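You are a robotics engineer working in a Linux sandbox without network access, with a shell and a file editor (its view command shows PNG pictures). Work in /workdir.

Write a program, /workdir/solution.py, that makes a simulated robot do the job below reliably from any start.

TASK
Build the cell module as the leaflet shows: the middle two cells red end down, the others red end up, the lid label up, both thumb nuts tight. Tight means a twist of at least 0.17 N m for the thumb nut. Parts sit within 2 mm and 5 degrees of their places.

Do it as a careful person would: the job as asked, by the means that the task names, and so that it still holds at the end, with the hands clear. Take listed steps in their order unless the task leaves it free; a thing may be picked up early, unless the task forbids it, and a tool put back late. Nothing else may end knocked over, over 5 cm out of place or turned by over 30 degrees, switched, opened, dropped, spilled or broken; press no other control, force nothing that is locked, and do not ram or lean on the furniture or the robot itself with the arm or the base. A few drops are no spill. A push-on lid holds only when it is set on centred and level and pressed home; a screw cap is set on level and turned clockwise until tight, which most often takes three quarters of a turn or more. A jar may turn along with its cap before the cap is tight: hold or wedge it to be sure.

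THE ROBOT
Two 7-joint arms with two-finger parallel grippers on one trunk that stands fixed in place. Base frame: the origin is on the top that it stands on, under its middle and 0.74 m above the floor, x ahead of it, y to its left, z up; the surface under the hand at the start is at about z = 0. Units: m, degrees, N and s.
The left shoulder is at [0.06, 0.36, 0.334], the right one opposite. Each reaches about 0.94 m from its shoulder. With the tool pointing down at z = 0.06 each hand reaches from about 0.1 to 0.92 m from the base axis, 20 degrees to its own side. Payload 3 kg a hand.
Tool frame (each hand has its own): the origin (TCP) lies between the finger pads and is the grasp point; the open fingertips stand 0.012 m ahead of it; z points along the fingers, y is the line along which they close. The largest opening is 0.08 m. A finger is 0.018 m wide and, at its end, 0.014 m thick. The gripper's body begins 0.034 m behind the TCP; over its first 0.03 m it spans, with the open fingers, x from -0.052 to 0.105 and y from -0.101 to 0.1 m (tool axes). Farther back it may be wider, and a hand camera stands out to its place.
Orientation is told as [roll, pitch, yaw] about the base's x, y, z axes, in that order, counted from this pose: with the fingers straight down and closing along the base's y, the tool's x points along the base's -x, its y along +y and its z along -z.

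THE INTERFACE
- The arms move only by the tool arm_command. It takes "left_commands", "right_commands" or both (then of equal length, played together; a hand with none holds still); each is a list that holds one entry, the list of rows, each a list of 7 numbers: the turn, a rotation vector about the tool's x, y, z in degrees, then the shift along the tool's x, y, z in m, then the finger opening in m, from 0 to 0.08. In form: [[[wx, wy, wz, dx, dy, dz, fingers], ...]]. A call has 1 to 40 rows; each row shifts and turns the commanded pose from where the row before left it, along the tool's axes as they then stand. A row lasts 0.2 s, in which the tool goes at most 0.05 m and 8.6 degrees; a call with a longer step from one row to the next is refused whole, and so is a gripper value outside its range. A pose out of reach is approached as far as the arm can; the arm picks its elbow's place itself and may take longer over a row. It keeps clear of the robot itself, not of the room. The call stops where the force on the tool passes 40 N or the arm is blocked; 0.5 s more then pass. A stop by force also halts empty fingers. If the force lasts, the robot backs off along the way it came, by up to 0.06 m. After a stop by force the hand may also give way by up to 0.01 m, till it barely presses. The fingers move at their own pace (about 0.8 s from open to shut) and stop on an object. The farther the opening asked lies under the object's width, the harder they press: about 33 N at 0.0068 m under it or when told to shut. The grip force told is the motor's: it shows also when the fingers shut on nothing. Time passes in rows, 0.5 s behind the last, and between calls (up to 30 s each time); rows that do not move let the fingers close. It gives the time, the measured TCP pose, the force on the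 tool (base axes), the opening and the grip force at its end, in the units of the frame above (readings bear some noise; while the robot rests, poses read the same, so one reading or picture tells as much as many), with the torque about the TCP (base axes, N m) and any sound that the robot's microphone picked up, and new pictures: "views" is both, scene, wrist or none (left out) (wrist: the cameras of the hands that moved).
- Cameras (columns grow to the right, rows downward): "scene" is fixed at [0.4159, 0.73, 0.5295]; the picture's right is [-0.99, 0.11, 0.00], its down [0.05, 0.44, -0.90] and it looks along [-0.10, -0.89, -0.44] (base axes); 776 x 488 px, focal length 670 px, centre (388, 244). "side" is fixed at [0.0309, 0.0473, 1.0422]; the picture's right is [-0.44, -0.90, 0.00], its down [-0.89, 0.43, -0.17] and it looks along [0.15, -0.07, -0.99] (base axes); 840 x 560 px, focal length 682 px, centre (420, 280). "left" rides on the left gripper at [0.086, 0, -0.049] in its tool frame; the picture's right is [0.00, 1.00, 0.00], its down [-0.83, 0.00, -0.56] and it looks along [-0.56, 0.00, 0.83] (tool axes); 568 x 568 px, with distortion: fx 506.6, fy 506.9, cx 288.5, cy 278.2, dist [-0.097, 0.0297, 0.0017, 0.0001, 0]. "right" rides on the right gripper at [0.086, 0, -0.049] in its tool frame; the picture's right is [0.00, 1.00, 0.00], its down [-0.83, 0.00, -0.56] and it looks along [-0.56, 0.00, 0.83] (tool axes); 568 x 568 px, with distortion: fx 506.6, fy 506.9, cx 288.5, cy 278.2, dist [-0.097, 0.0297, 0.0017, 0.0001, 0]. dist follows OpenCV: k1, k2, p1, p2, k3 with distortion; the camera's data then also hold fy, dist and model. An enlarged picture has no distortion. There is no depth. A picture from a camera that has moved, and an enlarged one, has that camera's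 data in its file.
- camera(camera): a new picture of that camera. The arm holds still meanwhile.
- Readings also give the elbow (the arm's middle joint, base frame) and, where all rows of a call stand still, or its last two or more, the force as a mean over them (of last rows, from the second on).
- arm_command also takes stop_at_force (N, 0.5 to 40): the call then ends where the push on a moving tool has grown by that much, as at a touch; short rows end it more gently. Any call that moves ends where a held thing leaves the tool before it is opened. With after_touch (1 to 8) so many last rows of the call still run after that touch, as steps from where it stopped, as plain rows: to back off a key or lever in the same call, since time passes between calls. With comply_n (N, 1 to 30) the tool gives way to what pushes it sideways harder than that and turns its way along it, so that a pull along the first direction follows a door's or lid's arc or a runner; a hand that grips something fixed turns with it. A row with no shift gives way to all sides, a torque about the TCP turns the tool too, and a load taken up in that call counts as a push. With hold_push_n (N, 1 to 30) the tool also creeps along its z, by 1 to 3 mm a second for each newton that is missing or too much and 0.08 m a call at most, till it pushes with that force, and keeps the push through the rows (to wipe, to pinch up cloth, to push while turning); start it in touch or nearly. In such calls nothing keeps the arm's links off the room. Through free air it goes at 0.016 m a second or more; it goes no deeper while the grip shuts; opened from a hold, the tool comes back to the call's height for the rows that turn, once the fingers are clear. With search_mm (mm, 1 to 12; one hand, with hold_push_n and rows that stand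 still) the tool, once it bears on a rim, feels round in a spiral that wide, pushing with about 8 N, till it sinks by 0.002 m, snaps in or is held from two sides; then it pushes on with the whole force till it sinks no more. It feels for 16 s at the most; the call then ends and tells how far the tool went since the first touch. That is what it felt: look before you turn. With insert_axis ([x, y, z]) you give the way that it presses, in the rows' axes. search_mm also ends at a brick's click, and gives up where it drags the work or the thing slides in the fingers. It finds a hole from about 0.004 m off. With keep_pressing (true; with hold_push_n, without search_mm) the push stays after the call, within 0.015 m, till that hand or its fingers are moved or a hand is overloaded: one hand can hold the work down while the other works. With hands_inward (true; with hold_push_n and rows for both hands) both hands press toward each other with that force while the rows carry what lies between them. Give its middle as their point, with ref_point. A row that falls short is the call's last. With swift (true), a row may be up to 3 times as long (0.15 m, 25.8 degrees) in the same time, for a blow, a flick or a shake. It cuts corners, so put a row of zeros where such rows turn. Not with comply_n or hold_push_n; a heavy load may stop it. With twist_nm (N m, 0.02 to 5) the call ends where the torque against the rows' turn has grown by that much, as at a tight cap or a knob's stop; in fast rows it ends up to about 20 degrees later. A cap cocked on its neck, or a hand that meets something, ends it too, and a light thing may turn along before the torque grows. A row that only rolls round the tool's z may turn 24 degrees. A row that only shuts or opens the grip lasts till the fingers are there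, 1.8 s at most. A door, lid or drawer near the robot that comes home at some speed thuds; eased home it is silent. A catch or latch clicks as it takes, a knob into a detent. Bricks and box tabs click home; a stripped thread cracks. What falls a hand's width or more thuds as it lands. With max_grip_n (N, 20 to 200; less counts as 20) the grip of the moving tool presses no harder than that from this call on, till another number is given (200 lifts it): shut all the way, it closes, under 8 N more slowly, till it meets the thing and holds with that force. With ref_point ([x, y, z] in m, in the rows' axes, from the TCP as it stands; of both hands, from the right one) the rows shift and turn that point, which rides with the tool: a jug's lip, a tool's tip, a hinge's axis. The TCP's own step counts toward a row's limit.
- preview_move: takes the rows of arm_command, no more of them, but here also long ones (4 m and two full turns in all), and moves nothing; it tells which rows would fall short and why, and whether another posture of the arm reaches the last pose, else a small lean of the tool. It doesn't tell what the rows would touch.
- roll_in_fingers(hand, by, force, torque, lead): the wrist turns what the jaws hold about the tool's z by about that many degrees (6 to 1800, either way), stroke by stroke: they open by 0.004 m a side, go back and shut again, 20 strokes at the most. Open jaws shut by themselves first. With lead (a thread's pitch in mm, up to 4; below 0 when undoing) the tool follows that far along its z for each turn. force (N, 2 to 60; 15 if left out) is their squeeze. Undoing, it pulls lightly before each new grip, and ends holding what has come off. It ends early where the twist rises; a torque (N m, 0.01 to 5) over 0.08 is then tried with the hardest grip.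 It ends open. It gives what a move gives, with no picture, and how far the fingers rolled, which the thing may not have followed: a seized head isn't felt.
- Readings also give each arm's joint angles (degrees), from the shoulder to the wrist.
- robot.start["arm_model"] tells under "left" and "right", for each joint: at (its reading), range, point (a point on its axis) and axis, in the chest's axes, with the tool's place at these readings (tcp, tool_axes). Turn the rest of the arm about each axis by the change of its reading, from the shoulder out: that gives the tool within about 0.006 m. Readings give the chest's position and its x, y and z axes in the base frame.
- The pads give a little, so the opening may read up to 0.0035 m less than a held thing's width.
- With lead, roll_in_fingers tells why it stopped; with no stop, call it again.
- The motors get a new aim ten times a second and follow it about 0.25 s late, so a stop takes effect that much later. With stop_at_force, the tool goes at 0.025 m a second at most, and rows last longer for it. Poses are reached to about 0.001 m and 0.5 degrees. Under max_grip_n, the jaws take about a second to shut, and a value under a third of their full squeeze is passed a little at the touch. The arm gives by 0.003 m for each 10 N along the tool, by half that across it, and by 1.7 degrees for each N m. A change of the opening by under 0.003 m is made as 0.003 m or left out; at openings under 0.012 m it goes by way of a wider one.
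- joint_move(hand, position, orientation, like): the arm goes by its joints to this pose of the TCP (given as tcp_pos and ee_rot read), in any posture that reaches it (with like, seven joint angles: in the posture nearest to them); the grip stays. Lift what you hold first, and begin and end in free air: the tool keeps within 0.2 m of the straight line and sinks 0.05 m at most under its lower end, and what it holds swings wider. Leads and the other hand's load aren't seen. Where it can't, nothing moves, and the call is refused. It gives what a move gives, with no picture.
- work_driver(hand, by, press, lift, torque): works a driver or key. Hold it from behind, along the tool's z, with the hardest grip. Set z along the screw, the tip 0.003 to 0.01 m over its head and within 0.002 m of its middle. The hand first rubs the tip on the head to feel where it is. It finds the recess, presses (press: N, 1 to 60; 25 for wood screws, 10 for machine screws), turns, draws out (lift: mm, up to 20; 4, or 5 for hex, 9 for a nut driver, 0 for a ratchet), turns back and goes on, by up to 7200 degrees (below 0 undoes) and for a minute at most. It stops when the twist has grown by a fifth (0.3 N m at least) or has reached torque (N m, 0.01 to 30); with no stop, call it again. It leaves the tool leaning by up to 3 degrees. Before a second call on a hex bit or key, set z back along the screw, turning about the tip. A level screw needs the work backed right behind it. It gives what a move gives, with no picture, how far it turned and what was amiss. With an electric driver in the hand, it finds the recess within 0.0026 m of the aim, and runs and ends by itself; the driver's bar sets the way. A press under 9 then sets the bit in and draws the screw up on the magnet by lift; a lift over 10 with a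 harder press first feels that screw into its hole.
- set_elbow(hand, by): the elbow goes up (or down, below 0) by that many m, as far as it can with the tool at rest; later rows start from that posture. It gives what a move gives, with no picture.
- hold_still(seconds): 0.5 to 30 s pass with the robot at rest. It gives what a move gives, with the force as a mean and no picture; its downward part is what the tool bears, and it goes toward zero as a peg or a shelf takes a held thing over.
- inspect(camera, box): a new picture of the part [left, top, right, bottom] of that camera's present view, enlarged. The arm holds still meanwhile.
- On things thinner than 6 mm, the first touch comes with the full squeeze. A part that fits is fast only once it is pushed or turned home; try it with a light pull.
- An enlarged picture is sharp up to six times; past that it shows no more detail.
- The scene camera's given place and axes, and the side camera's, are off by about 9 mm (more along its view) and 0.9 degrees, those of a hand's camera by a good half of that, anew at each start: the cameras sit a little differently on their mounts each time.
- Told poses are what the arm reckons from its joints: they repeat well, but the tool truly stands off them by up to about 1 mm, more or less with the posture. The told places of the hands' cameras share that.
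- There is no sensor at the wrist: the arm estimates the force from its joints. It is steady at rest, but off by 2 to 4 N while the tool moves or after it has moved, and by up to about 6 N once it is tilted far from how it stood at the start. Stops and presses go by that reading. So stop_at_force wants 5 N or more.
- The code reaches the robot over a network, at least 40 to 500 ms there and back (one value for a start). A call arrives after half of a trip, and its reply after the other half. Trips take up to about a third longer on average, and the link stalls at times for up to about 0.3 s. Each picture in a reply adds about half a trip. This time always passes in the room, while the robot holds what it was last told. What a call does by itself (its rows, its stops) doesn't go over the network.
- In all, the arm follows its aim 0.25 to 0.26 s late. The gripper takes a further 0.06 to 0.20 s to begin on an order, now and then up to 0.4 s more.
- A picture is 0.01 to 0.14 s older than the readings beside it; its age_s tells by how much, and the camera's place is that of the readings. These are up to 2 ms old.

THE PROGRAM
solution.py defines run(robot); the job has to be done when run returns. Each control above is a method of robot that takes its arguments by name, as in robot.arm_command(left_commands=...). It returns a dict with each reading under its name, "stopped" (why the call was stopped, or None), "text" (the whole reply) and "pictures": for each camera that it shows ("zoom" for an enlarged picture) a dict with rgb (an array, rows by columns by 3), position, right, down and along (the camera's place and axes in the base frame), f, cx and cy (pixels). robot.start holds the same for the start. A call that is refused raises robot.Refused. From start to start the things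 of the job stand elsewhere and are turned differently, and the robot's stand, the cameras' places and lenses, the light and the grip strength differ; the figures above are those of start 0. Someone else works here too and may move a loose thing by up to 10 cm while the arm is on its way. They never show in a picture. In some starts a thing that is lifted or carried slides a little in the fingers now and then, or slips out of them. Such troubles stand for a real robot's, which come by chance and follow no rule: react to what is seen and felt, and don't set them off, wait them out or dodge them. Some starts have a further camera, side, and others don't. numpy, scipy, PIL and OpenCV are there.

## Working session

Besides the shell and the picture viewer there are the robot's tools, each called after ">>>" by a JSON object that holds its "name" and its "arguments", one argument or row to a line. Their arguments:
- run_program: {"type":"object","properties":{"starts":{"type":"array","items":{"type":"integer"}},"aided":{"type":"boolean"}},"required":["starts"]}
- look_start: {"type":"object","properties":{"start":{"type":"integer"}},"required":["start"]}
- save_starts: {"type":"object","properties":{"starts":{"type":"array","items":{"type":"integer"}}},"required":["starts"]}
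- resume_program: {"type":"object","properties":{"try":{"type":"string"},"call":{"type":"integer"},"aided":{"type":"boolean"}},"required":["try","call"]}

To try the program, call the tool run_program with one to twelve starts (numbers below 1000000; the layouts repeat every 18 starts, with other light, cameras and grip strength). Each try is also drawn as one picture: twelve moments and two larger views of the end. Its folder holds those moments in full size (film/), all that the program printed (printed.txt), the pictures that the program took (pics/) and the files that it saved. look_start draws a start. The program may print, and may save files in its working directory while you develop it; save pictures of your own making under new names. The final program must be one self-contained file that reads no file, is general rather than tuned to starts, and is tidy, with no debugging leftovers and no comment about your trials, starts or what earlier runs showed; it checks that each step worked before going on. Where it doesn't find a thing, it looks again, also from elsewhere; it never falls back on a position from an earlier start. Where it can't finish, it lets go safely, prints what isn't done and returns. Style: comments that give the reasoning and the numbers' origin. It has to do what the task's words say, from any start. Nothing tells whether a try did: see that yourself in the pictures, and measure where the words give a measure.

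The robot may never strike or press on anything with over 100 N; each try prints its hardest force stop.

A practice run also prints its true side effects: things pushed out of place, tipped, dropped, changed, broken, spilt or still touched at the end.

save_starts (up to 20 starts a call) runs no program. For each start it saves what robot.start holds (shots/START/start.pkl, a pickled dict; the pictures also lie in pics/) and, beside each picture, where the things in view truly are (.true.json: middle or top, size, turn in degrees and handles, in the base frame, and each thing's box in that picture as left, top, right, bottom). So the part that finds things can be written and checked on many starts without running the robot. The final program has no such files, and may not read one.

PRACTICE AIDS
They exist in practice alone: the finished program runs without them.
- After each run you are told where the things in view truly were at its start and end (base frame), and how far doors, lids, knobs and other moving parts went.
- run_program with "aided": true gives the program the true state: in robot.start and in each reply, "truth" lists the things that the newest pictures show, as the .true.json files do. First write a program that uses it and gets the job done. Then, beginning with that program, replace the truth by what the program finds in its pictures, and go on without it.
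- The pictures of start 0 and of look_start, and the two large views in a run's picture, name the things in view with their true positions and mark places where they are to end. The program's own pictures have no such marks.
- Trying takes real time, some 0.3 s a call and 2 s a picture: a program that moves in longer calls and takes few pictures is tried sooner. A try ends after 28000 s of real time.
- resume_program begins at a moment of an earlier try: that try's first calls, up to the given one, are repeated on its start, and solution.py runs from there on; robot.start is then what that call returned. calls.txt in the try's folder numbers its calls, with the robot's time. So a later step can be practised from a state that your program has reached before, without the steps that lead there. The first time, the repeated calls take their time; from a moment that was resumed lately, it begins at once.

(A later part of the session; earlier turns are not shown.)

```bash
cd /workdir; cat src/p0* src/p5* src/p4*
```

```text
"""Builds the cell module: six cells, the contact plate, the lid and two thumb nuts.

The hand cameras find the parts by colour and fit edge models of them; each camera's mount is
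calibrated on the way. A sphere model of the arms picks grasps and paths that keep off the room.
Lengths are in m and angles in radians, unless a name or a comment says otherwise.
"""
import contextlib
import copy
import itertools
from dataclasses import dataclass, replace
from functools import cached_property

import cv2
import numpy as np
from scipy.ndimage import distance_transform_edt, map_coordinates
from scipy.spatial.distance import cdist
from scipy.spatial.transform import Rotation

HANDS = ("left", "right")
UP = np.array([0.0, 0.0, 1.0])
DEG = np.pi / 180


# ---------------------------------------------------------------- poses (4 x 4 matrices)

def turn(axis, angle):
    """Rotation matrices about the x, y or z axis (0, 1, 2), for one angle or an array of them."""
    angle = np.asarray(angle, float)
    out = np.zeros(angle.shape + (3, 3))
    i, j = (axis + 1) % 3, (axis + 2) % 3
    out[..., axis, axis] = 1
    out[..., i, i] = out[..., j, j] = np.cos(angle)
    out[..., j, i] = np.sin(angle)
    out[..., i, j] = -np.sin(angle)
    return out


def pose(place=(0, 0, 0), axes=np.eye(3)):
    place, axes = np.asarray(place, float), np.asarray(axes, float)
    out = np.zeros(np.broadcast_shapes(place.shape[:-1], axes.shape[:-2]) + (4, 4))
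    out[..., :3, :3], out[..., :3, 3], out[..., 3, 3] = axes, place, 1
    return out


def nudge(six):
    """The pose of a shift (first three numbers) and a rotation vector (last three)."""
    return pose(six[:3], Rotation.from_rotvec(six[3:]).as_matrix())


def apply(frame, points):
    return points @ np.swapaxes(frame[..., :3, :3], -1, -2) + frame[..., None, :3, 3]


def raised(frame, by):
    return pose(UP * by) @ frame


def unit(v):
    return v / np.maximum(np.linalg.norm(v, axis=-1, keepdims=True), 1e-12)


def apart(a, b):
    """Distance and angle between two poses."""
    return (np.linalg.norm(a[:3, 3] - b[:3, 3]),
            Rotation.from_matrix(a[:3, :3].T @ b[:3, :3]).magnitude())


def alike(a, b, distance, angle):
    return np.less(apart(a, b), (distance, angle)).all()


def between(a, b, stride=0.02, swing=10 * DEG):
    """Evenly spaced poses from a to b."""
    distance, angle = apart(a, b)
    shares = np.linspace(0, 1, int(max(distance / stride, angle / swing)) + 2)[:, None]
    twist = Rotation.from_matrix(b[:3, :3] @ a[:3, :3].T).as_rotvec()
    return pose(a[:3, 3] + shares * (b - a)[:3, 3], Rotation.from_rotvec(shares * twist).as_matrix() @ a[:3, :3])


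def heading(frame):
    return np.arctan2(frame[1, 0], frame[0, 0])


inv = np.linalg.inv
FINGERS_DOWN = np.diag([-1.0, 1.0, -1.0])


def tool_pose(place, yaw, lean=0.0):
    """Fingers down, closing level. A lean above 0 lifts the camera's side of the hand."""
    return pose(place, turn(2, yaw) @ turn(1, lean) @ FINGERS_DOWN)


# ---------------------------------------------------------------- driving the robot

class Setback(Exception):
    """A step did not work out; the caller looks again and decides anew."""


class NoWay(Setback):
    """The robot refused a move, and stayed where it was."""


class Rig:
    """The robot's controls in terms of poses. Each hand's commanded pose is tracked in aim."""

    def __init__(self, robot):
        self.robot, self.now = robot, robot.start
        self.arms = {hand: Arm(hand, robot.start) for hand in HANDS}
        self.aim = {hand: self.tool(hand) for hand in HANDS}
        self.opening = dict.fromkeys(HANDS, 0.08)

    def tool(self, hand):
        axes = Rotation.from_euler("xyz", self.now[hand + "_ee_rot"], degrees=True).as_matrix()
        return pose(self.now[hand + "_tcp_pos"], axes @ FINGERS_DOWN)

    def joints(self, hand):
        return self.arms[hand].joints(self.now[hand + "_joint angles"])

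    def width(self, hand):
        return self.now[hand + "_opening"]

    def is_at(self, hand, q):
        return np.abs(self.joints(hand) - q).max() < 1.5 * DEG

    def rest(self):
        self.now = self.robot.hold_still(seconds=0.5)

    def picture(self, hand):
        self.rest()
        return self.robot.camera(camera=hand)["pictures"][hand]

    def play(self, hand, poses, **options):
        """Plays one row, of 0.2 s, for each pose. Returns why the tool didn't get there, if it didn't."""
        at, rows = self.aim[hand], []
        for goal in poses:
            # Rows are taken to 0.1 mm, so each one also makes up for the rounding of the one before.
            step = inv(at) @ goal
            twist, shift = Rotation.from_matrix(step[:3, :3]).as_rotvec(degrees=True).round(1), step[:3, 3].round(4)
            at = at @ nudge(np.r_[shift, twist * DEG])
            rows.append(np.r_[twist, shift, self.opening[hand]].tolist())
        for first in range(0, len(rows), 40):
            try:
                self.now = self.robot.arm_command(**{hand + "_commands": [rows[first:first + 40]]}, **options)
            except self.robot.Refused as refusal:
                self.aim[hand] = self.tool(hand)
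                raise NoWay(f"a move was refused: {refusal}") from None
            if self.now["stopped"]:
                break
        fault = self.now["stopped"] or (None if alike(self.tool(hand), at, 0.012, 4 * DEG) else "it fell short")
        self.aim[hand] = self.tool(hand) if fault or "commanded pose is now" in self.now["text"] else at
        return fault

    def glide(self, hand, *goals, speed=0.12, **options):
        legs = [between(a, b, 0.2 * speed, 8 * DEG)[1:] for a, b in zip([self.aim[hand], *goals], goals)]
        return self.play(hand, np.concatenate(legs), **options)

    def roll(self, hand, angle, feed=0.0, step=23 * DEG, **options):
        """Turns the tool about its z and feeds it along that; such rows may turn by 24 degrees.

        Gives how far it turned, and why it stopped short, if it did.
        """
        before, shares = self.aim[hand], np.linspace(0, 1, int(abs(angle) / step - 1e-6) + 2)[1:]
        if fault := self.play(hand, before @ pose(np.outer(shares, UP * feed), turn(2, shares * angle)), **options):
            angle = (heading(before) - heading(self.tool(hand)) - angle / 2 + np.pi) % (2 * np.pi) - np.pi + angle / 2
        return angle, fault

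    def grip(self, hand, opening):
        self.opening[hand] = opening
        self.play(hand, [self.aim[hand]])

    def swing(self, hand, path):
        """Moves by the joints through the postures of a path."""
        arm = self.arms[hand]
        for a, b in zip(path, path[1:]):
            # joint_move leaves the straight joint line if the tool strays or sags, so cut such moves up.
            for parts in range(1, 9):
                tcp = arm.frames(np.linspace(a, b, 8 * parts + 1))[-1][:, :3, 3]
                pieces = [tcp[8 * k:8 * k + 9] for k in range(parts)]
                if all(np.linalg.norm(p - np.linspace(p[0], p[-1], 9), axis=1).max() < 0.15
                       and p[:, 2].min() > min(p[0, 2], p[-1, 2]) - 0.035 for p in pieces):
                    break
            for q in np.linspace(a, b, parts + 1)[1:]:
                goal = arm.frames(q)[-1]
                angles = Rotation.from_matrix(goal[:3, :3] @ FINGERS_DOWN).as_euler("xyz", degrees=True)
                try:
                    reply = self.robot.joint_move(hand=hand, position=goal[:3, 3].tolist(),
                                                  orientation=angles.tolist(), like=arm.reading(q).tolist())
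                except self.robot.Refused as refusal:
                    raise NoWay(f"a move was refused: {refusal}") from None
                self.now, self.aim[hand] = reply, goal
                if reply["stopped"]:
                    self.rest()
                    self.aim[hand] = self.tool(hand)
                    raise Setback(f"a move was stopped: {reply['stopped']}")


# ---------------------------------------------------------------- what lies where

LYING = turn(1, np.pi / 2)
# How each kind can rest on a surface: its axes, its origin's height, and the headings to try.
RESTS = {"cell": [(np.eye(3), 0.035, [0]), (FLIP, 0.035, [0]), (LYING, 0.0105, range(0, 360, 15))],
         "nut": [(np.eye(3), 0, [0])],
         "plate": [(np.eye(3), 0, range(0, 180, 15))],
         "lid": [(np.eye(3), 0, range(0, 180, 15))],
         "case": [(np.eye(3), 0, range(-90, 90, 15))]}
RESTING = np.array([0.005, 0.005, 0.0003, 1e-4, 1e-4, 5 * DEG])      # a resting thing only slides and spins
HOLE_FLOOR = 0.006       # cells in the block stand this much higher


def spun(thing, angle):
    return thing.at(pose(thing.place, turn(2, angle) @ thing.frame[:3, :3]))


def make_robot(arms):
    """The robot's fixed parts, which hide some of the table: the trunk's foot and the arms' columns."""
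    kind = Kind("robot", GREY)
    kind.barrel(0, 0, 47, 0, 60, GREY)
    kind.body(-10, 0, 175, 65, 55, 97, GREY)
    for arm in arms.values():
        x, y, _ = arm.foot / MM
        kind.barrel(x, y, 75, 0, 330, GREY)
        kind.body(x - 75, y, 160, 190, 0, 90, GREY)
    return Thing(kind, np.eye(4))


class UnseenRoom:
    """What is allowed for before the first look round: a leaflet anywhere ahead, and walls as near as
    they can be, which is just beyond the arms as they stand or the room that they need to turn in."""

    def __init__(self, rig):
        spheres = [arm.spheres(rig.joints(hand), finger_spheres(0.08)) for hand, arm in rig.arms.items()]
        far = max(0.62, *((centres[:, 0] + radii).max() for centres, radii, _ in spheres))
        wide = max(0.51, *((np.abs(centres[:, 1]) + radii).max() for centres, radii, _ in spheres))
        right = max(0.51, (spheres[1][1] - spheres[1][0][:, 1]).max())
        self.solids = [box((0.3, -3, -1), (3, 3, 0.29)), box((far, -3, -1), (3, 3, 3)),
                       box((-3, -3, -1), (3, -right, 3)), box((-3, wide, -1), (3, 3, 3))]


class Room:
    """The table's open part, and what stands round it: leaflets and walls. Mapped in cells of 1 cm."""
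    CORNER, CELLS, STEP = np.array([-0.3, -1.4, 0.0]), (130, 260, 50), 0.01

    def __init__(self, views):
        x, y, z = (low + self.STEP * np.arange(count) for low, count in zip(self.CORNER, self.CELLS))
        points = np.stack(np.meshgrid(x, y, [0], indexing="ij"), -1)[:, :, 0]
        bare = np.zeros(points.shape[:2], np.uint8)
        for view in views:
            pixels = view.project(points)
            shown = view.shows(pixels) & ((points - view.eye) @ view.camera[:3, 2] > 0)
            u, v = pixels[shown].astype(int).T
            bare[shown] |= cv2.erode((view.colours == WOOD).astype(np.uint8), np.ones((5, 5)))[v, u]
        bare = cv2.morphologyEx(bare, cv2.MORPH_OPEN, np.ones((3, 3)))
        # No part hides a square of 15 cm, so what does is a leaflet, a wall or the table's end.
        hidden = cv2.morphologyEx(1 - bare, cv2.MORPH_OPEN, np.ones((15, 15)))
        self.open = cv2.dilate(hidden, np.ones((5, 5))) * (1 - bare) == 0
        # The leaflets are 0.265 high and lean away from the robot by 30 degrees; take 0.28 and 27.
        ahead = ~self.open & (x > 0.25)[:, None]
        height = np.minimum(0.28, np.cumsum(ahead, 0) * self.STEP / np.tan(27 * DEG)) * ahead
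        height = cv2.dilate(height, np.ones((1, 5)))      # one that stands askew also leans sideways
        self.field = distance_transform_edt(z >= height[..., None]) * self.STEP - 0.008

        def table_end(places, shown):
            """Where most rows of the map that reach farthest leave the table."""
            ends = np.where(shown, places, -np.inf).max(1)
            return np.median(ends[ends > ends.max() - 0.08])

        # A wall is taken to stand wherever the table ends, or is lost from sight, ahead and at the sides.
        self.solids = [self, box((table_end(x, bare.T), -3, -1), (3, 3, 3), 0.012),
                       box((-3, -3, -1), (3, -table_end(-y, bare), 3), 0.012),
                       box((-3, table_end(y, bare), -1), (3, 3, 3), 0.012)]
        self.points = points[cv2.erode(self.open.astype(np.uint8), np.ones((9, 9))) > 0]

    def is_open(self, point):
        i, j = np.round((point[:2] - self.CORNER[:2]) / self.STEP).astype(int)
        return 0 <= i < self.CELLS[0] and 0 <= j < self.CELLS[1] and self.open[i, j]

    def distance(self, points):
        return map_coordinates(self.field, ((points - self.CORNER) / self.STEP).T, order=1, mode="nearest")


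class Scene:
    """The loose things, kept up to date from each new picture."""

    def __init__(self, arms, room):
        self.robot, self.room, self.things = make_robot(arms), room, []
        self.kinds = [CASE, LID, PLATE, CELL, NUT]      # those that are looked for
        self.bearing = 0.0       # the case's last heading: its ends look alike, but are filled in turn

    def build_up(self, seats):
        """From now on the case is taken to carry the parts of these seats."""
        self.kinds[0] = CASE
        for seat in seats:
            self.kinds[0] = self.kinds[0].carrying(seat.kind, seat.now)
        for case in self.all("case"):
            case.kind = self.kinds[0]

    def all(self, name):
        return sorted((thing for thing in self.things if thing.kind.name == name), key=lambda thing: -thing.trust)

    def beside(self, thing, held=None):
        return [other for other in (self.robot, held, *self.things) if other is not None and other is not thing]

    @contextlib.contextmanager
    def without(self, thing, *instead):
        things = self.things
        self.things = [other for other in things if other is not thing] + list(instead)
        yield
        self.things = things

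    def settled(self, thing):
        """An upright cell stands on the table, unless it is in the block."""
        if not is_upright_cell(thing):
            return thing
        in_block = any((np.abs(apply(inv(block.frame), thing.place[None])[0, :2]) < (0.07, 0.043)).all()
                       for block in self.all("block"))
        return thing.at(raised(thing.frame, 0.035 + HOLE_FLOOR * in_block - thing.place[2]))

    def home_in(self, view, thing, others, reach):
        """Closes in on a thing from a guess: by its colours first, by its edges last."""
        turns = not spins_freely(thing)
        best = view.match(thing, others, reach)
        for angle in (8 * DEG, 4 * DEG, 2 * DEG):
            reach = max(reach / 3, 0.002)
            guess = self.settled(best.thing)
            best = max((view.match(spun(guess, a), others, reach) for a in ((0, -angle, angle) if turns else (0,))),
                       key=lambda match: match.score)
        if best.score < 0.3:
            return best
        thing, support = refine([view], best.thing, others, RESTING)
        return replace(view.match(thing, others), support=support)

    def update(self, view, held=None, colours=(GREY, ORANGE, GREEN, BRASS)):
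        """Follows the known things that should show in this view, then looks for new ones."""
        for case in self.all("case")[:1]:
            self.bearing = heading(case.frame)
        for thing in sorted(self.things, key=lambda thing: np.linalg.norm(thing.place - view.eye)):
            others = self.beside(thing, held)
            if thing.kind is BLOCK or view.match(thing, others).seen < 0.6:
                continue
            found = self.home_in(view, thing, others, min(0.02, 0.004 + 2 * thing.error))
            if found.seen > 0.5 and believable(found):
                self.adopt(thing, found, view)
            elif view.match(thing, others).seen > 0.8:
                self.things.remove(thing)
        for colour in colours:
            self.discover(view, [kind for kind in self.kinds if kind.colour == colour], held)
        self.follow_block(view, held)

    def adopt(self, thing, found, view):
        # A place is good to about 1.5 % of the distance that it was seen from; of a part, to less.
        error = 0.015 * np.linalg.norm(thing.place - view.eye) / found.seen ** 2
        if error < 1.3 * thing.error or np.linalg.norm(found.thing.place - thing.place) > error + thing.error:
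            thing.frame, thing.error = found.thing.frame, error
        thing.trust += found.score * found.support

    def discover(self, view, kinds, held):
        """Tries the kinds on each patch of their colour that no known thing accounts for."""
        left = cv2.medianBlur((view.colours == kinds[0].colour).astype(np.uint8), 3)[::2, ::2].copy()

        def strike(things):
            v, u = np.nonzero(left)
            if len(u):
                rays = view.rays(2 * np.c_[u, v])
                left[v, u] = np.isinf(view.depth(rays, things, 0.003)) & (rays[:, 2] < -0.2)

        strike([thing for thing in self.beside(None, held) if thing.kind is not BLOCK])
        width = cv2.distanceTransform(np.pad(left, 1), cv2.DIST_L2, 5)[1:-1, 1:-1]
        v, u = np.nonzero((width > 1.5) & (width == cv2.dilate(width, np.ones((9, 9)))))
        for k in np.argsort(-width[v, u]):
            pixel = 2 * np.array([u[k], v[k]])
            spot = view.ground(pixel, 0.02)[0]
            half_width = 2 * width[v[k], u[k]] / view.scale(spot)
            if (not left[v[k], u[k]] or not 0.004 < half_width < 0.055 or view.scale(spot) < 650
                    or not self.room.is_open(spot)):
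                continue
            cv2.circle(left, (int(u[k]), int(v[k])), int(2 * width[v[k], u[k]]), 0, -1)
            others, trials = self.beside(None, held), []
            for kind in kinds:
                for axes, height, headings in RESTS[kind.name]:
                    middle = height + kind.corners[:, 2].mean() * 0.5
                    place = (*view.ground(pixel, middle)[0, :2], height)
                    yaws = np.array(headings) * DEG + self.bearing * (kind.name == "case")
                    guesses = [Thing(kind, pose(place, turn(2, yaw) @ axes)) for yaw in yaws]
                    rough = max((view.match(guess, others, 0.7 * kind.radius) for guess in guesses),
                                key=lambda match: match.score)
                    if rough.score > 0.35 and rough.on_table > 0.2:
                        trials.append(self.home_in(view, rough.thing, others, 0.01))
            best = max(trials, key=lambda match: match.score * match.support, default=None)
            if best and best.score > 0.62 and best.support > 0.3 and best.seen > 0.7 and best.on_table > 0.4:
                self.adopt(best.thing, best, view)
                self.things.append(best.thing)
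                strike([best.thing])

    def follow_block(self, view, held):
        """The block has the table's colour, so it is told by the cells in its holes and by its edges."""
        cells = [thing for thing in self.things if is_upright_cell(thing)]
        block = next(iter(self.all("block")), None)
        others, guesses = self.beside(block, held), [block] if block else []
        if len(cells) > 1:
            holes, places = np.c_[np.array(HOLES) * MM, np.zeros(6)], np.array([(*c.place[:2], 0) for c in cells])
            frames = np.array([pose(places[a], turn(2, np.arctan2(*(places[b] - places[a])[1::-1])))
                               @ inv(pose(p, turn(2, np.arctan2(*(q - p)[1::-1]))))
                               for a, b in itertools.combinations(range(len(cells)), 2)
                               for p, q in itertools.permutations(holes, 2)])
            misses = cdist(apply(frames, holes).reshape(-1, 3), places).reshape(len(frames), 6, -1).min(1)
            filled = np.maximum(0, 1 - (misses / 0.012) ** 2).sum(1)
            for k in np.argsort(-filled)[:12]:
                if filled[k] > max(1.5, filled.max() - 0.5):
                    guesses.append(Thing(BLOCK, frames[k]))
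        fits = [refine([view], guess, others, RESTING, reaches=(8, 5, 3, 2)) for guess in guesses
                if view.shows(view.project(guess.place), 20)]
        found, support = max(fits, key=lambda fit: fit[1], default=(None, 0))
        if support > 0.35:
            if not block:
                self.things.append(block := found)
            self.adopt(block, Match(found, 1, 1, 1, support), view)


def believable(match):
    return match.score > 0.5 and match.support > 0.2
```

```bash
cd /workdir; cat dev/x_log.py; cat dev/lg.sh; ls runs | tail -20; ls runs/023_start24; grep -n "twist\|torque grew" runs/023_start24/log.txt | cut -c1-220 | head -40
```

```text
import pickle, time, traceback, functools
_run = run
def run(robot):
    global print
    import builtins; LOGF=open('log.txt','w')
    def print(*a,**k):
        builtins.print(*a,file=LOGF,flush=True)
        if str(a[0]).startswith(('Giving','Not done','The module','CRASH')): builtins.print(*a)
    D = []; t0 = time.process_time(); last = {}
    KINDS={'cell case':'case','battery cell':'cell','thumb nut':'nut','contact plate':'plate','module lid':'lid','cell block':'block'}
    def nm(t): return t.kind.name+('' if t.kind is not CELL else 'U' if t.frame[2,2]>.9 else 'D' if t.frame[2,2]<-.9 else 'L')
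    def mm(v): return '('+','.join('%.1f'%(x*1e3) for x in v)+')'
    def log(job,*a): print('[%.0f|%.0f]'%(job.rig.now['clock'],time.process_time()-t0),*a,flush=True)
    def err(t):
        T=[x for x in last.get('truth') or [] if KINDS.get(x['name'])==t.kind.name]
        if not T: return ''
        c=apply(t.frame,(t.kind if t.kind.name!='case' else CASE).corners).mean(0); x=min(T,key=lambda x:np.linalg.norm(c-x['centre']))
        return ' err'+mm(c-x['centre'])+' tilt %s'%x.get('tilt')+('' if t.kind.is_round else ' dyaw %.1f'%((heading(t.frame)/DEG-x['yaw']+90)%180-90))
    def picture(self,hand):
        self.rest(); r=self.robot.camera(camera=hand); last['truth']=r.get('truth'); p=r['pictures'][hand]
        D.append(dict(h=hand,pic={**p,'rgb':cv2.imencode('.png',p['rgb'])[1]},tool=self.tool(hand),opening=self.width(hand),truth=r.get('truth'),clock=self.now['clock'],q={h:self.joints(h) for h in HANDS},tag='pan' if len(D)<10 else ''))
        return p
    Rig.picture=picture
    def wrap(cls,name,before=None,after=None):
        f=getattr(cls,name)
        def g(self,*a,**k):
            if before: before(self,*a,**k)
            r=f(self,*a,**k)
            if after: after(self,r,*a,**k)
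            return r
        setattr(cls,name,g)
    def snap_state(j,hand):
        last['job']=j
        last['state']=dict(things=[(t.kind.name,t.frame.copy(),t.error,t.trust) for t in j.scene.things],load=j.load and (j.load.kind.name,j.load.frame.copy()),filled=len(j.filled),fix={h:j.lenses[h].fix.copy() for h in HANDS},nb=len(j.scene.kinds[0].bodies))
    wrap(Job,'snap',snap_state,lambda j,r,hand:D[-1].update(last['state']))
    def inv_(j): return ' '.join(sorted('%s(%.0f,%.0f)'%(nm(t),*t.place[:2]*1e3) for t in j.scene.things))
    def st(s):
        w=s.work; return '%s yaw %.0f lean %.0f%s q%s'%(s.hand,(heading(w)/DEG)%360-180,np.arcsin(np.clip(w[2,0],-1,1))/DEG,'' if np.allclose(s.park,PARKS[0]) or s.park.ndim>1 else ' CANDLE',np.round(s.q/DEG).astype(int).tolist())
    wrap(Job,'survey',None,lambda j,r:log(j,'survey',j.hands,inv_(j),[mm(j.lenses[h].fix[:3]) for h in HANDS]))
    wrap(Job,'take',lambda j,t,s:log(j,'PICK',nm(t),mm(t.place),st(s),'hold',mm(t.seen_from(s.work).place),'#%d'%len(D)),lambda j,r,t,s:VERB and log(j,'  held w',j.rig.width(j.busy),j.rig.now[j.busy+'_grip_force']))
    wrap(Job,'drag',lambda j,t,s,w:log(j,'DRAG',nm(t),mm(w[-1][:2,3]),'%.0f -> %.0f'%(heading(w[0])/DEG,heading(w[-1])/DEG)))
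    wrap(Job,'push',lambda j,t,s,w:log(j,'PUSH',nm(t),mm(t.place),st(s),mm(w[:2,3])))
    wrap(Job,'set_down',lambda j,s:s and log(j,'SET_DOWN',mm(s.work[:3,3]),st(s),'#%d'%len(D)))
    def ld(j,r,v):
        F=j.load.frame; z=F[:3,2]*np.sign(F[2,2]+1e-9)
        if VERB: log(j,'  load',mm(F[:3,3]),'tilt %.1f'%(np.arctan2(z[0],z[2])/DEG),'sup %.2f'%j.load.trust,err(r),'#%d'%(len(D)-1))
    wrap(Job,'see_load',None,ld)
    wrap(Job,'see_case',None,lambda j,r,v,h:VERB and log(j,'  case',mm(r.place[:2]),'%.1f'%(heading(r.frame)/DEG),err(r)))
    wrap(Job,'lower',None,lambda j,r,h,t,w:(VERB or not r) and log(j,'  lower',r,'dz %.1f'%((j.rig.tool(h)[2,3]-t[2,3])*1e3),j.rig.now[h+'_ft_force']))
    wrap(Job,'sits',None,lambda j,r,s:log(j,'  sits',s.name,r,np.round(np.array(getattr(j,'note',0))*100).astype(int),'#%d'%(len(D)-1)))
    wrap(Job,'observe',None,lambda j,r,p,*a:VERB>1 and log(j,'  observe',mm(p),r is not None,inv_(j)))
    wrap(Job,'tighten',lambda j,s:log(j,'TIGHTEN',s.name,'case %.1f'%(heading(j.case().frame)/DEG)),lambda j,r,s:r and log(j,'  tight',j.borne,rel(j)))
    def rel(j):
        r=j.rig.robot.camera(camera=j.busy); T=r.get('truth') or []; c=[t for t in T if t['name']=='cell case' or t['name']=='module lid']
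        return 'case %s rel %s'%(c and (c[0]['yaw'],c[0]['centre'][:2]),[(c[0]['yaw']-t['yaw'])%180 for t in T if c and t['name']=='thumb nut' and t['centre'][2]>.09])
    last['rel']=rel
    wrap(Job,'wind',None,lambda j,r,st,seat,start,a,**k:k and log(j,'  wind',k['twist_nm'],r,'sum %.0f'%(seat.turned/DEG),rel(j) if REL else ''))
    wrap(Job,'straddle',None,lambda j,r,s,seat:log(j,'STRADDLE',seat.name,st(s),'sweep %.0f'%(s.sweep/DEG),rel(j)))
    wrap(Job,'holding_case',lambda j,s,sh:log(j,'HOLD',st(s),s.opening,'cost %.1f'%s.cost))
    def tr(name): return ' '.join('%s t%s'%(mm(x['centre']),x.get('tilt')) for x in last.get('truth') or [] if KINDS.get(x['name'])==name and (x.get('tilt') or 0)%180>2 or name!='cell' and KINDS.get(x['name'])==name)
    def rec(j):
        if j.load and abs(j.rig.width(j.busy)-j.load.kind.width)>.004:
            r=j.rig.robot.camera(camera='scene'); last['truth']=r.get('truth'); log(j,'DROP',j.load.kind.name,'tool',mm(j.rig.tool(j.busy)[:3,3]),'from',mm(j.origin[:3,3]),'now',tr(j.load.kind.name))
    wrap(Job,'recover',lambda j:(j.rig.rest(),rec(j)))
    def snd(r,res,*a,**k):
        x=[l for l in r.now['text'].split('\n') if not l.startswith(('left','right','chest','clock','head','stops so far'))]
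        if x or res: print('     ',str(x or res)[:110])
    wrap(Rig,'play',None,snd)
    sw=Rig.swing
    def swing(r,h,path):
        if len(path)>3: print('      path',h,len(path))
        try: sw(r,h,path)
        except Setback as e: print('     ',h,str(e)[:90],np.round(r.joints(h)/DEG).astype(int).tolist(),np.round(path[-1]/DEG).astype(int).tolist()); raise
    Rig.swing=swing
    try: _run(robot)
    except Exception: print('CRASH',traceback.format_exc()[-300:]); print(traceback.format_exc())
    if 'job' in last: log(last['job'],'end',len(D))
    pickle.dump(D,open('data.pkl','wb'))
VERB=1
REL=0
#!/bin/bash
# brief log
grep -v -E "   (load|case|held|lower True)" runs/$1/log.txt | cut -c1-${2:-190} | uniq -c | sed 's/^ *1 //; s/^ *//'
016_start19
016_start20
016_start21
016_start24
016_start25
016_start26
016_start27
016_start29
016_start30
016_start33
016_start35
017_start24
018_start24
019_start24
020_start24
021_start24
022_start24
023_start24
024_start24
025_start24
calls.txt
data.pkl
film
film.png
log.txt
pics
printed.txt
solution.py
8:      ['stopped in row 3 (left hand): the torque grew by the amount asked; the commanded pose is now the measured on
10:      ['stopped in row 6 (left hand): the torque grew by the amount asked; the commanded pose is now the measured on
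13:      ['stopped in row 3 (left hand): the torque grew by the amount asked; the commanded pose is now the measured on
15:      ['stopped in row 2 (left hand): the torque grew by the amount asked; the commanded pose is now the measured on
23:      ['stopped in row 2 (left hand): the torque grew by the amount asked; the commanded pose is now the measured on
25:      ['stopped in row 2 (left hand): the torque grew by the amount asked; the commanded pose is now the measured on
27:      ['stopped in row 3 (left hand): the torque grew by the amount asked; the commanded pose is now the measured on
29:      ['stopped in row 3 (left hand): the torque grew by the amount asked; the commanded pose is now the measured on
32:      ['stopped in row 3 (left hand): the torque grew by the amount asked; the commanded pose is now the measured on
40:      ['stopped in row 2 (left hand): the torque grew by the amount asked; the commanded pose is now the measured on
42:      ['stopped in row 2 (left hand): the torque grew by the amount asked; the commanded pose is now the measured on
44:      ['stopped in row 5 (left hand): the torque grew by the amount asked; the commanded pose is now the measured on
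46:      ['stopped in row 3 (left hand): the torque grew by the amount asked; the commanded pose is now the measured on
48:      ['stopped in row 2 (left hand): the torque grew by the amount asked; the commanded pose is now the measured on
50:      ['stopped in row 3 (left hand): the torque grew by the amount asked; the commanded pose is now the measured on
59:      ['stopped in row 2 (left hand): the torque grew by the amount asked; the commanded pose is now the measured on
61:      ['stopped in row 2 (left hand): the torque grew by the amount asked; the commanded pose is now the measured on
63:      ['stopped in row 2 (left hand): the torque grew by the amount asked; the commanded pose is now the measured on
65:      ['stopped in row 3 (left hand): the torque grew by the amount asked; the commanded pose is now the measured on
68:      ['stopped in row 2 (left hand): the torque grew by the amount asked; the commanded pose is now the measured on
76:      ['stopped in row 2 (left hand): the torque grew by the amount asked; the commanded pose is now the measured on
78:      ['stopped in row 3 (left hand): the torque grew by the amount asked; the commanded pose is now the measured on
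80:      ['stopped in row 3 (left hand): the torque grew by the amount asked; the commanded pose is now the measured on
82:      ['stopped in row 3 (left hand): the torque grew by the amount asked; the commanded pose is now the measured on
84:      ['stopped in row 2 (left hand): the torque grew by the amount asked; the commanded pose is now the measured on
86:      ['stopped in row 2 (left hand): the torque grew by the amount asked; the commanded pose is now the measured on
95:      ['stopped in row 2 (left hand): the torque grew by the amount asked; the commanded pose is now the measured on
98:      ['stopped in row 2 (left hand): the torque grew by the amount asked; the commanded pose is now the measured on
100:      ['stopped in row 2 (left hand): the torque grew by the amount asked; the commanded pose is now the measured on
102:      ['stopped in row 2 (left hand): the torque grew by the amount asked; the commanded pose is now the measured on
104:      ['stopped in row 4 (left hand): the torque grew by the amount asked; the commanded pose is now the measured on
113:      ['stopped in row 3 (left hand): the torque grew by the amount asked; the commanded pose is now the measured on
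115:      ['stopped in row 3 (left hand): the torque grew by the amount asked; the commanded pose is now the measured on
117:      ['stopped in row 2 (left hand): the torque grew by the amount asked; the commanded pose is now the measured on
119:      ['stopped in row 2 (left hand): the torque grew by the amount asked; the commanded pose is now the measured on
121:      ['stopped in row 3 (left hand): the torque grew by the amount asked; the commanded pose is now the measured on
123:      ['stopped in row 3 (left hand): the torque grew by the amount asked; the commanded pose is now the measured on
131:      ['stopped in row 2 (left hand): the torque grew by the amount asked; the commanded pose is now the measured on
133:      ['stopped in row 3 (left hand): the torque grew by the amount asked; the commanded pose is now the measured on
135:      ['stopped in row 2 (left hand): the torque grew by the amount asked; the commanded pose is now the measured on
```

```bash
cd /workdir; cat dev/x_res.py dev/x_tw0.py dev/x_tw1.py; grep -n "def twist" -A32 bak/src_016b/p5*; grep -n "def tighten" -A60 bak/src_016b/p7*
```

```text
_run2=run
def run(robot):
    if 'left' not in robot.start['pictures']:
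        robot.start['pictures']={h:robot.camera(camera=h)['pictures'][h] for h in HANDS}
    _run2(robot)


class X:
    def __init__(s,robot,h):
        s.r=robot; s.rig=Rig(robot); s.h=h; s.rig.opening[h]=.0314
    def cam(s):
        r=s.r.camera(camera=s.h); p=r['pictures'][s.h]; T=r['truth']
        c=[t for t in T if t['name']=='cell case']; n=[t for t in T if t['name']=='thumb nut' and .09<t['centre'][2]<.11]
        s.txt='case %s rel %s'%(c and (c[0]['yaw'],c[0]['centre'][:2]),[(c[0]['yaw']-t['yaw'])%360 for t in n] if c else [t['yaw'] for t in n])
        return np.arctan2(p['right'][1],p['right'][0])/DEG
    def tz(s,n=4):
        out=[s.rig.twist(s.h)]
        for _ in range(n): s.rig.rest(); out.append(s.rig.twist(s.h))
        return np.array(out)
    def open(s,label,op=.0314):
        rig,h=s.rig,s.h
        a=s.tz(); w=rig.width(h); z=rig.tool(h)[2,3]; F=rig.now[h+'_ft_force']; y=s.cam(); rig.grip(h,op); b=s.tz(); y2=s.cam()
        print(label,'w %.1f z %.1f'%(w*1e3,z*1e3),np.round(F),np.round(100*(a-b.mean())).astype(int),'sd %.3f'%b.std(),'spring %.2f'%(y-y2),s.txt,flush=True)
def run(robot):
    x=X(robot,'left'); rig=x.rig; h='left'; S=rig.aim[h]; rig.opening['right']=0; ims=[]
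    def stroke(n,label):
        for k in range(n):
            rig.grip(h,0); rig.roll(h,48*DEG,0,16*DEG); rig.grip(h,.0314); rig.glide(h,S); x.cam(); print(label,x.txt[-14:],end=';')
        print()
    def shot(label):
        rig.rest(); r=robot.camera(camera='right'); T=r['truth']
        print(label,[(t['name'][-4:],t['centre'][2],t['tilt'],t['foot_top_z']) for t in T if t['name'] in('module lid','contact plate','cell case')],rig.now['right_tcp_pos'],rig.now['right_ee_rot'],rig.now['right_ft_force'],rig.now['right_torque'])
        p=robot.camera(camera='scene')['pictures']['scene']; d=np.array([.244,.081,.08])-p['position']; u=p['cx']+p['f']*(d@p['right'])/(d@p['along']); v=p['cy']+p['f']*(d@p['down'])/(d@p['along'])
        z=robot.inspect(camera='scene',box=[int(u-55),int(v-45),int(u+55),int(v+45)])['pictures']['zoom']['rgb']
        cv2.imwrite('r_%s.png'%label,r['pictures']['right']['rgb'][:,:,::-1]); cv2.imwrite('s_%s.png'%label,z[:,:,::-1])
    shot('0'); rig.grip('right',.07); stroke(3,'free'); shot('a')
    rig.grip('right',0); shot('b'); stroke(1,'held'); rig.grip('right',.07); stroke(2,'free'); shot('c')
    rig.grip('right',0); stroke(4,'held'); shot('d'); rig.grip('right',.07); shot('e'); stroke(1,'free')
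35:    def twist(self, hand):
36-        return self.now[hand + "_torque"][2]
37-
38-    def rest(self):
39-        self.now = self.robot.hold_still(seconds=0.5)
40-
41-    def picture(self, hand):
42-        self.rest()
43-        return self.robot.camera(camera=hand)["pictures"][hand]
44-
45-    def play(self, hand, poses, **options):
46-        """Plays one row, of 0.2 s, for each pose. Returns why the tool didn't get there, if it didn't."""
47-        at, rows = self.aim[hand], []
48-        for goal in poses:
49-            # Rows are taken to 0.1 mm, so each one also makes up for the rounding of the one before.
50-            step = inv(at) @ goal
51-            twist, shift = Rotation.from_matrix(step[:3, :3]).as_rotvec(degrees=True).round(1), step[:3, 3].round(4)
52-            at = at @ nudge(np.r_[shift, twist * DEG])
53-            rows.append(np.r_[twist, shift, self.opening[hand]].tolist())
54-        for first in range(0, len(rows), 40):
55-            try:
56-                self.now = self.robot.arm_command(**{hand + "_commands": [rows[first:first + 40]]}, **options)
57-            except self.robot.Refused as refusal:
58-                self.aim[hand] = self.tool(hand)
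59-                raise NoWay(f"a move was refused: {refusal}") from None
60-            if self.now["stopped"]:
61-                break
62-        fault = self.now["stopped"] or (None if alike(self.tool(hand), at, 0.012, 4 * DEG) else "it fell short")
63-        self.aim[hand] = self.tool(hand) if fault or "commanded pose is now" in self.now["text"] else at
64-        return fault
65-
66-    def glide(self, hand, *goals, speed=0.12, **options):
67-        legs = [between(a, b, 0.2 * speed, 8 * DEG)[1:] for a, b in zip([self.aim[hand], *goals], goals)]
460:    def tighten(self, seat):
461-        """Runs a started nut down in long strokes, then twists it in short ones till the pads slip."""
462-        rig, opening = self.rig, open_for(NUT, True)
463-
464-        def over(case, yaw):
465-            # The fingertips stay 6.5 mm above the lid and still have as much of the wheel when it is down.
466-            return tool_pose((case.frame @ seat.frame)[:3, 3] + UP * 0.0185, yaw)
467-
468-        case = self.case()
469-        for sweep in SWEEPS:
470-            stands = [self.choose.stand(hand, [descent(over(case, yaw)) for yaw in SPINS], opening,
471-                                        self.scene.beside(case)[1:], turning(sweep)) for hand in self.hands]
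472-            if any(stands):
473-                break
474-        else:
475-            raise GiveUp(f"no hand has room to turn {seat.name}")
476-        stand = min(filter(None, stands), key=lambda stand: stand.cost)
477-        hand = self.busy = stand.hand
478-        rig.grip(hand, opening)
479-        self.go(stand)
480-        start = over(self.see_case(*self.look(hand)), heading(stand.work) + np.pi)
481-        if not alike(start, stand.work, 0.012, 8 * DEG):
482-            raise Setback("the case has shifted")
483-        self.move(hand, descent(start)[0])
484-        self.move(hand, start, stop_at_force=TOUCH)
485-
486-        def wind(angle, press=0.0):
487-            """One stroke and the way back. Gives how far the pads slid down, and the twist that they bore."""
488-            rig.grip(hand, 0)
489-            if abs(rig.width(hand) - NUT.width) > 0.002:
490-                raise Setback(f"{seat.name} is not between the fingers")
491-            if press:
492-                self.move(hand, raised(start, -press))
493-            height, turned = rig.tool(hand)[2, 3], self.stroke(hand, angle)
494-            seat.turned += turned
495-            slide, twist = height - rig.tool(hand)[2, 3] - PITCH * turned / (2 * np.pi), rig.twist(hand)
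496-            rig.grip(hand, opening)
497-            twist -= rig.twist(hand)      # the reading wanders, but not between these two
498-            self.move(hand, raised(rig.aim[hand], start[2, 3] - rig.aim[hand][2, 3]))
499-            if rig.roll(hand, -turned):
500-                raise Setback("the hand could not turn back")
501-            self.wound((slide * 1e3, twist))
502-            return slide, twist
503-
504-        down = 2 * np.pi * THREAD / PITCH
505-        while (angle := min(sweep, down - 80 * DEG - seat.turned)) > 20 * DEG:
506-            wind(angle)
507-        # Unpressed, the case would spin along at about 0.16 N m. 5 mm against the arm's give make 13 N,
508-        # and with that it holds nearly twice as much. Pads that slip round also slide down under this push.
509-        # A stroke of 40 degrees takes them over a ridge of the knurl, where they grip best.
510-        firm = 0
511-        while seat.turned < down + 6 * np.pi:
512-            slide, twist = wind(40 * DEG, 0.005)
513-            firm = firm + 1 if slide > 0.0008 or twist > TIGHT else 0
514-            if firm == 2:
515-                self.rise(hand)
516-                return self.follow_spin(hand, seat)
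517-        raise Setback(f"{seat.name} does not come tight")
518-
519-    def follow_spin(self, hand, seat):
520-        """Finds the case again after it may have turned clockwise about the post that was held."""
```

```bash
cd /workdir; for s in 19 20 25 26 29 33 35; do echo == $s; grep -n "TIGHTEN\|wound\|tight\|wind\|spin" runs/016_start$s/log.txt | cut -c1-200 | tail -22; grep -m1 "held w" runs/016_start$s/log.txt; done 2>&1 | head -120; sed -n 519,540p bak/src_016b/p7*; cat dev/t_yaw.py
```

```text
== 19
140:[818|103]   wound slide -0.5 twist 0.17
142:[826|103]   wound slide -0.8 twist -0.02
144:[834|103]   wound slide -0.1 twist 0.08
147:[842|103]   wound slide -0.3 twist -0.02
149:[848|103] TIGHTEN nut 1 case 59.5
151:[862|108] TIGHTEN nut 1 case 11.7
154:[881|110]   wound slide 2.9 twist 0.17
156:[888|110]   wound slide 3.4 twist 0.16
168:[951|121] TIGHTEN nut 2 case 0.4
171:[978|124]   wound slide 0.1 twist -0.01
173:[988|124]   wound slide 0.1 twist -0.01
175:[997|124]   wound slide -0.2 twist 0.01
177:[1007|124]   wound slide 0.3 twist 0.02
179:[1017|124]   wound slide 0.0 twist -0.02
181:[1027|124]   wound slide 0.1 twist -0.01
183:[1036|124]   wound slide -0.1 twist 0.04
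185:[1043|124]   wound slide 0.1 twist 0.02
187:[1050|124]   wound slide 0.3 twist 0.03
189:[1057|124]   wound slide -0.0 twist 0.08
191:[1065|124]   wound slide 1.6 twist 0.25
193:[1072|124]   wound slide 2.7 twist 0.22
196:The module is built and both nuts are tight.
[166|40]   held w 0.0206 33.3
== 20
250:[969|114]   wound slide -0.2 twist -0.19
253:[974|114]   wound slide 0.1 twist 0.00
256:[981|115]   wound slide -0.1 twist 0.24
259:[986|115]   wound slide 0.2 twist -0.05
262:[992|115]   wound slide -0.1 twist -0.02
265:[998|115]   wound slide 0.1 twist -0.07
268:[1004|115]   wound slide 0.0 twist 0.09
271:[1009|115]   wound slide 0.0 twist -0.03
274:[1014|115]   wound slide 0.2 twist 0.02
277:[1020|115]   wound slide -0.2 twist 0.17
280:[1025|115]   wound slide 0.2 twist 0.13
283:[1032|115]   wound slide 0.1 twist -0.19
286:[1037|115]   wound slide 0.0 twist 0.08
289:[1042|115]   wound slide -0.1 twist -0.17
292:[1048|115]   wound slide 0.0 twist 0.00
295:[1054|115]   wound slide 0.2 twist -0.28
298:[1061|115]   wound slide -0.1 twist -0.03
301:[1068|115]   wound slide 0.1 twist -0.02
304:[1075|115]   wound slide 0.4 twist 0.01
307:[1082|115]   wound slide 0.1 twist 0.18
310:[1089|115]   wound slide 1.7 twist 0.22
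313:The module is built and both nuts are tight.
[192|47]   held w 0.0104 32.0
== 25
90:[658|112]   wound slide -0.2 twist 0.02
92:[668|112]   wound slide 0.1 twist -0.02
94:[678|112]   wound slide -0.1 twist 0.00
96:[687|112]   wound slide -0.0 twist -0.02
98:[695|112]   wound slide 0.1 twist 0.00
100:[702|112]   wound slide -0.0 twist 0.02
102:[710|112]   wound slide 0.7 twist 0.05
104:[717|112]   wound slide 2.8 twist 0.18
106:[725|112]   wound slide 3.2 twist 0.11
121:[808|122] TIGHTEN nut 2 case -39.1
124:[834|125]   wound slide 0.3 twist 0.09
126:[844|125]   wound slide 0.2 twist 0.01
128:[854|125]   wound slide 0.1 twist 0.03
130:[863|125]   wound slide 0.1 twist -0.02
132:[873|125]   wound slide 0.2 twist -0.01
134:[883|125]   wound slide -0.0 twist 0.03
136:[892|125]   wound slide 0.1 twist -0.04
138:[899|125]   wound slide 0.2 twist 0.03
140:[907|125]   wound slide -0.3 twist 0.06
142:[914|125]   wound slide 1.0 twist 0.10
144:[921|125]   wound slide 1.4 twist 0.09
147:The module is built and both nuts are tight.
[169|56]   held w 0.0205 27.7
== 26
86:[591|97]   wound slide 0.1 twist 0.03
88:[600|97]   wound slide 0.1 twist -0.02
90:[609|97]   wound slide 0.1 twist -0.01
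92:[618|97]   wound slide -0.3 twist 0.01
94:[626|97]   wound slide 0.1 twist 0.07
96:[632|97]   wound slide -0.0 twist 0.03
98:[638|97]   wound slide -0.2 twist 0.00
100:[644|97]   wound slide 0.4 twist 0.19
102:[651|97]   wound slide 1.5 twist 0.18
113:[696|105] TIGHTEN nut 2 case -0.2
116:[719|108]   wound slide 0.1 twist 0.02
118:[728|108]   wound slide -0.0 twist 0.03
120:[737|108]   wound slide -0.4 twist -0.03
122:[746|108]   wound slide -0.2 twist -0.02
124:[754|108]   wound slide -0.2 twist -0.02
126:[763|108]   wound slide 0.1 twist -0.02
128:[771|108]   wound slide -0.0 twist 0.03
130:[777|108]   wound slide -0.0 twist -0.04
132:[784|108]   wound slide -0.0 twist 0.11
134:[790|108]   wound slide -0.0 twist 0.23
136:[797|108]   wound slide 1.3 twist 0.28
139:The module is built and both nuts are tight.
[155|42]   held w 0.0206 41.0
== 29
79:[687|102]   wound slide -0.2 twist -0.03
81:[698|102]   wound slide -0.2 twist -0.03
83:[707|102]   wound slide 0.2 twist -0.01
85:[715|102]   wound slide -0.0 twist 0.02
87:[723|102]   wound slide 0.1 twist -0.10
89:[731|102]   wound slide 0.4 twist 0.12
91:[738|102]   wound slide -0.4 twist 0.18
93:[746|102]   wound slide -0.1 twist 0.24
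105:[802|111] TIGHTEN nut 2 case -64.9
108:[829|113]   wound slide -0.1 twist 0.10
110:[839|113]   wound slide 0.1 twist -0.05
112:[849|113]   wound slide -0.2 twist -0.01
114:[860|113]   wound slide -0.0 twist -0.02
116:[870|113]   wound slide -0.2 twist -0.01
118:[880|113]   wound slide -0.1 twist 0.02
120:[889|113]   wound slide -0.0 twist -0.03
122:[896|113]   wound slide -0.0 twist -0.02
124:[904|113]   wound slide -0.0 twist 0.02
126:[912|113]   wound slide -0.1 twist 0.17
128:[920|113]   wound slide 1.7 twist 0.19
130:[928|113]   wound slide 2.3 twist 0.13
135:The module is built and both nuts are tight.
[199|50]   held w 0.0207 40.6
    def follow_spin(self, hand, seat):
        """Finds the case again after it may have turned clockwise about the post that was held."""
        view, case = self.snap(hand), self.case()
        post, others = pose((case.frame @ seat.frame)[:3, 3]), self.scene.beside(case)
        self.scene.build_up(self.filled)
        guesses = [case.at(post @ pose(axes=turn(2, -a)) @ inv(post) @ case.frame) for a in np.arange(0, 121, 4) * DEG]
        case.frame = max((refine([view], guess, others, RESTING, (10, 6, 3, 2)) for guess in guesses),
                         key=lambda fit: fit[1])[0].frame

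    def wound(self, note):
        pass

    # ---- the whole

    def insist(self, step, what):
        """Repeats a step till it tells that it is done, and picks itself up after each setback."""
        troubled = False
        for _ in range(12):
            try:
                if troubled:
                    self.recover()
                troubled = False
import pickle,sys
for run in sys.argv[1:]:
    D=pickle.load(open(f'/workdir/runs/{run}/data.pkl','rb')); print('==',run); last=None
    for i,d in enumerate(D):
        if d['filled']<8 or not d['truth']: continue
        c=[t for t in d['truth'] if t['name']=='cell case']; n=[t for t in d['truth'] if t['name']=='thumb nut' and .09<t['centre'][2]<.11]
        if c and n:
            s='case %.1f '%c[0]['yaw']+' '.join('z%.1f rel %.1f'%(t['centre'][2]*1e3,(c[0]['yaw']-t['yaw'])%360) for t in n)
            if s!=last: print(i,'%.0f'%d['clock'],s)
            last=s
print(n[0])
```

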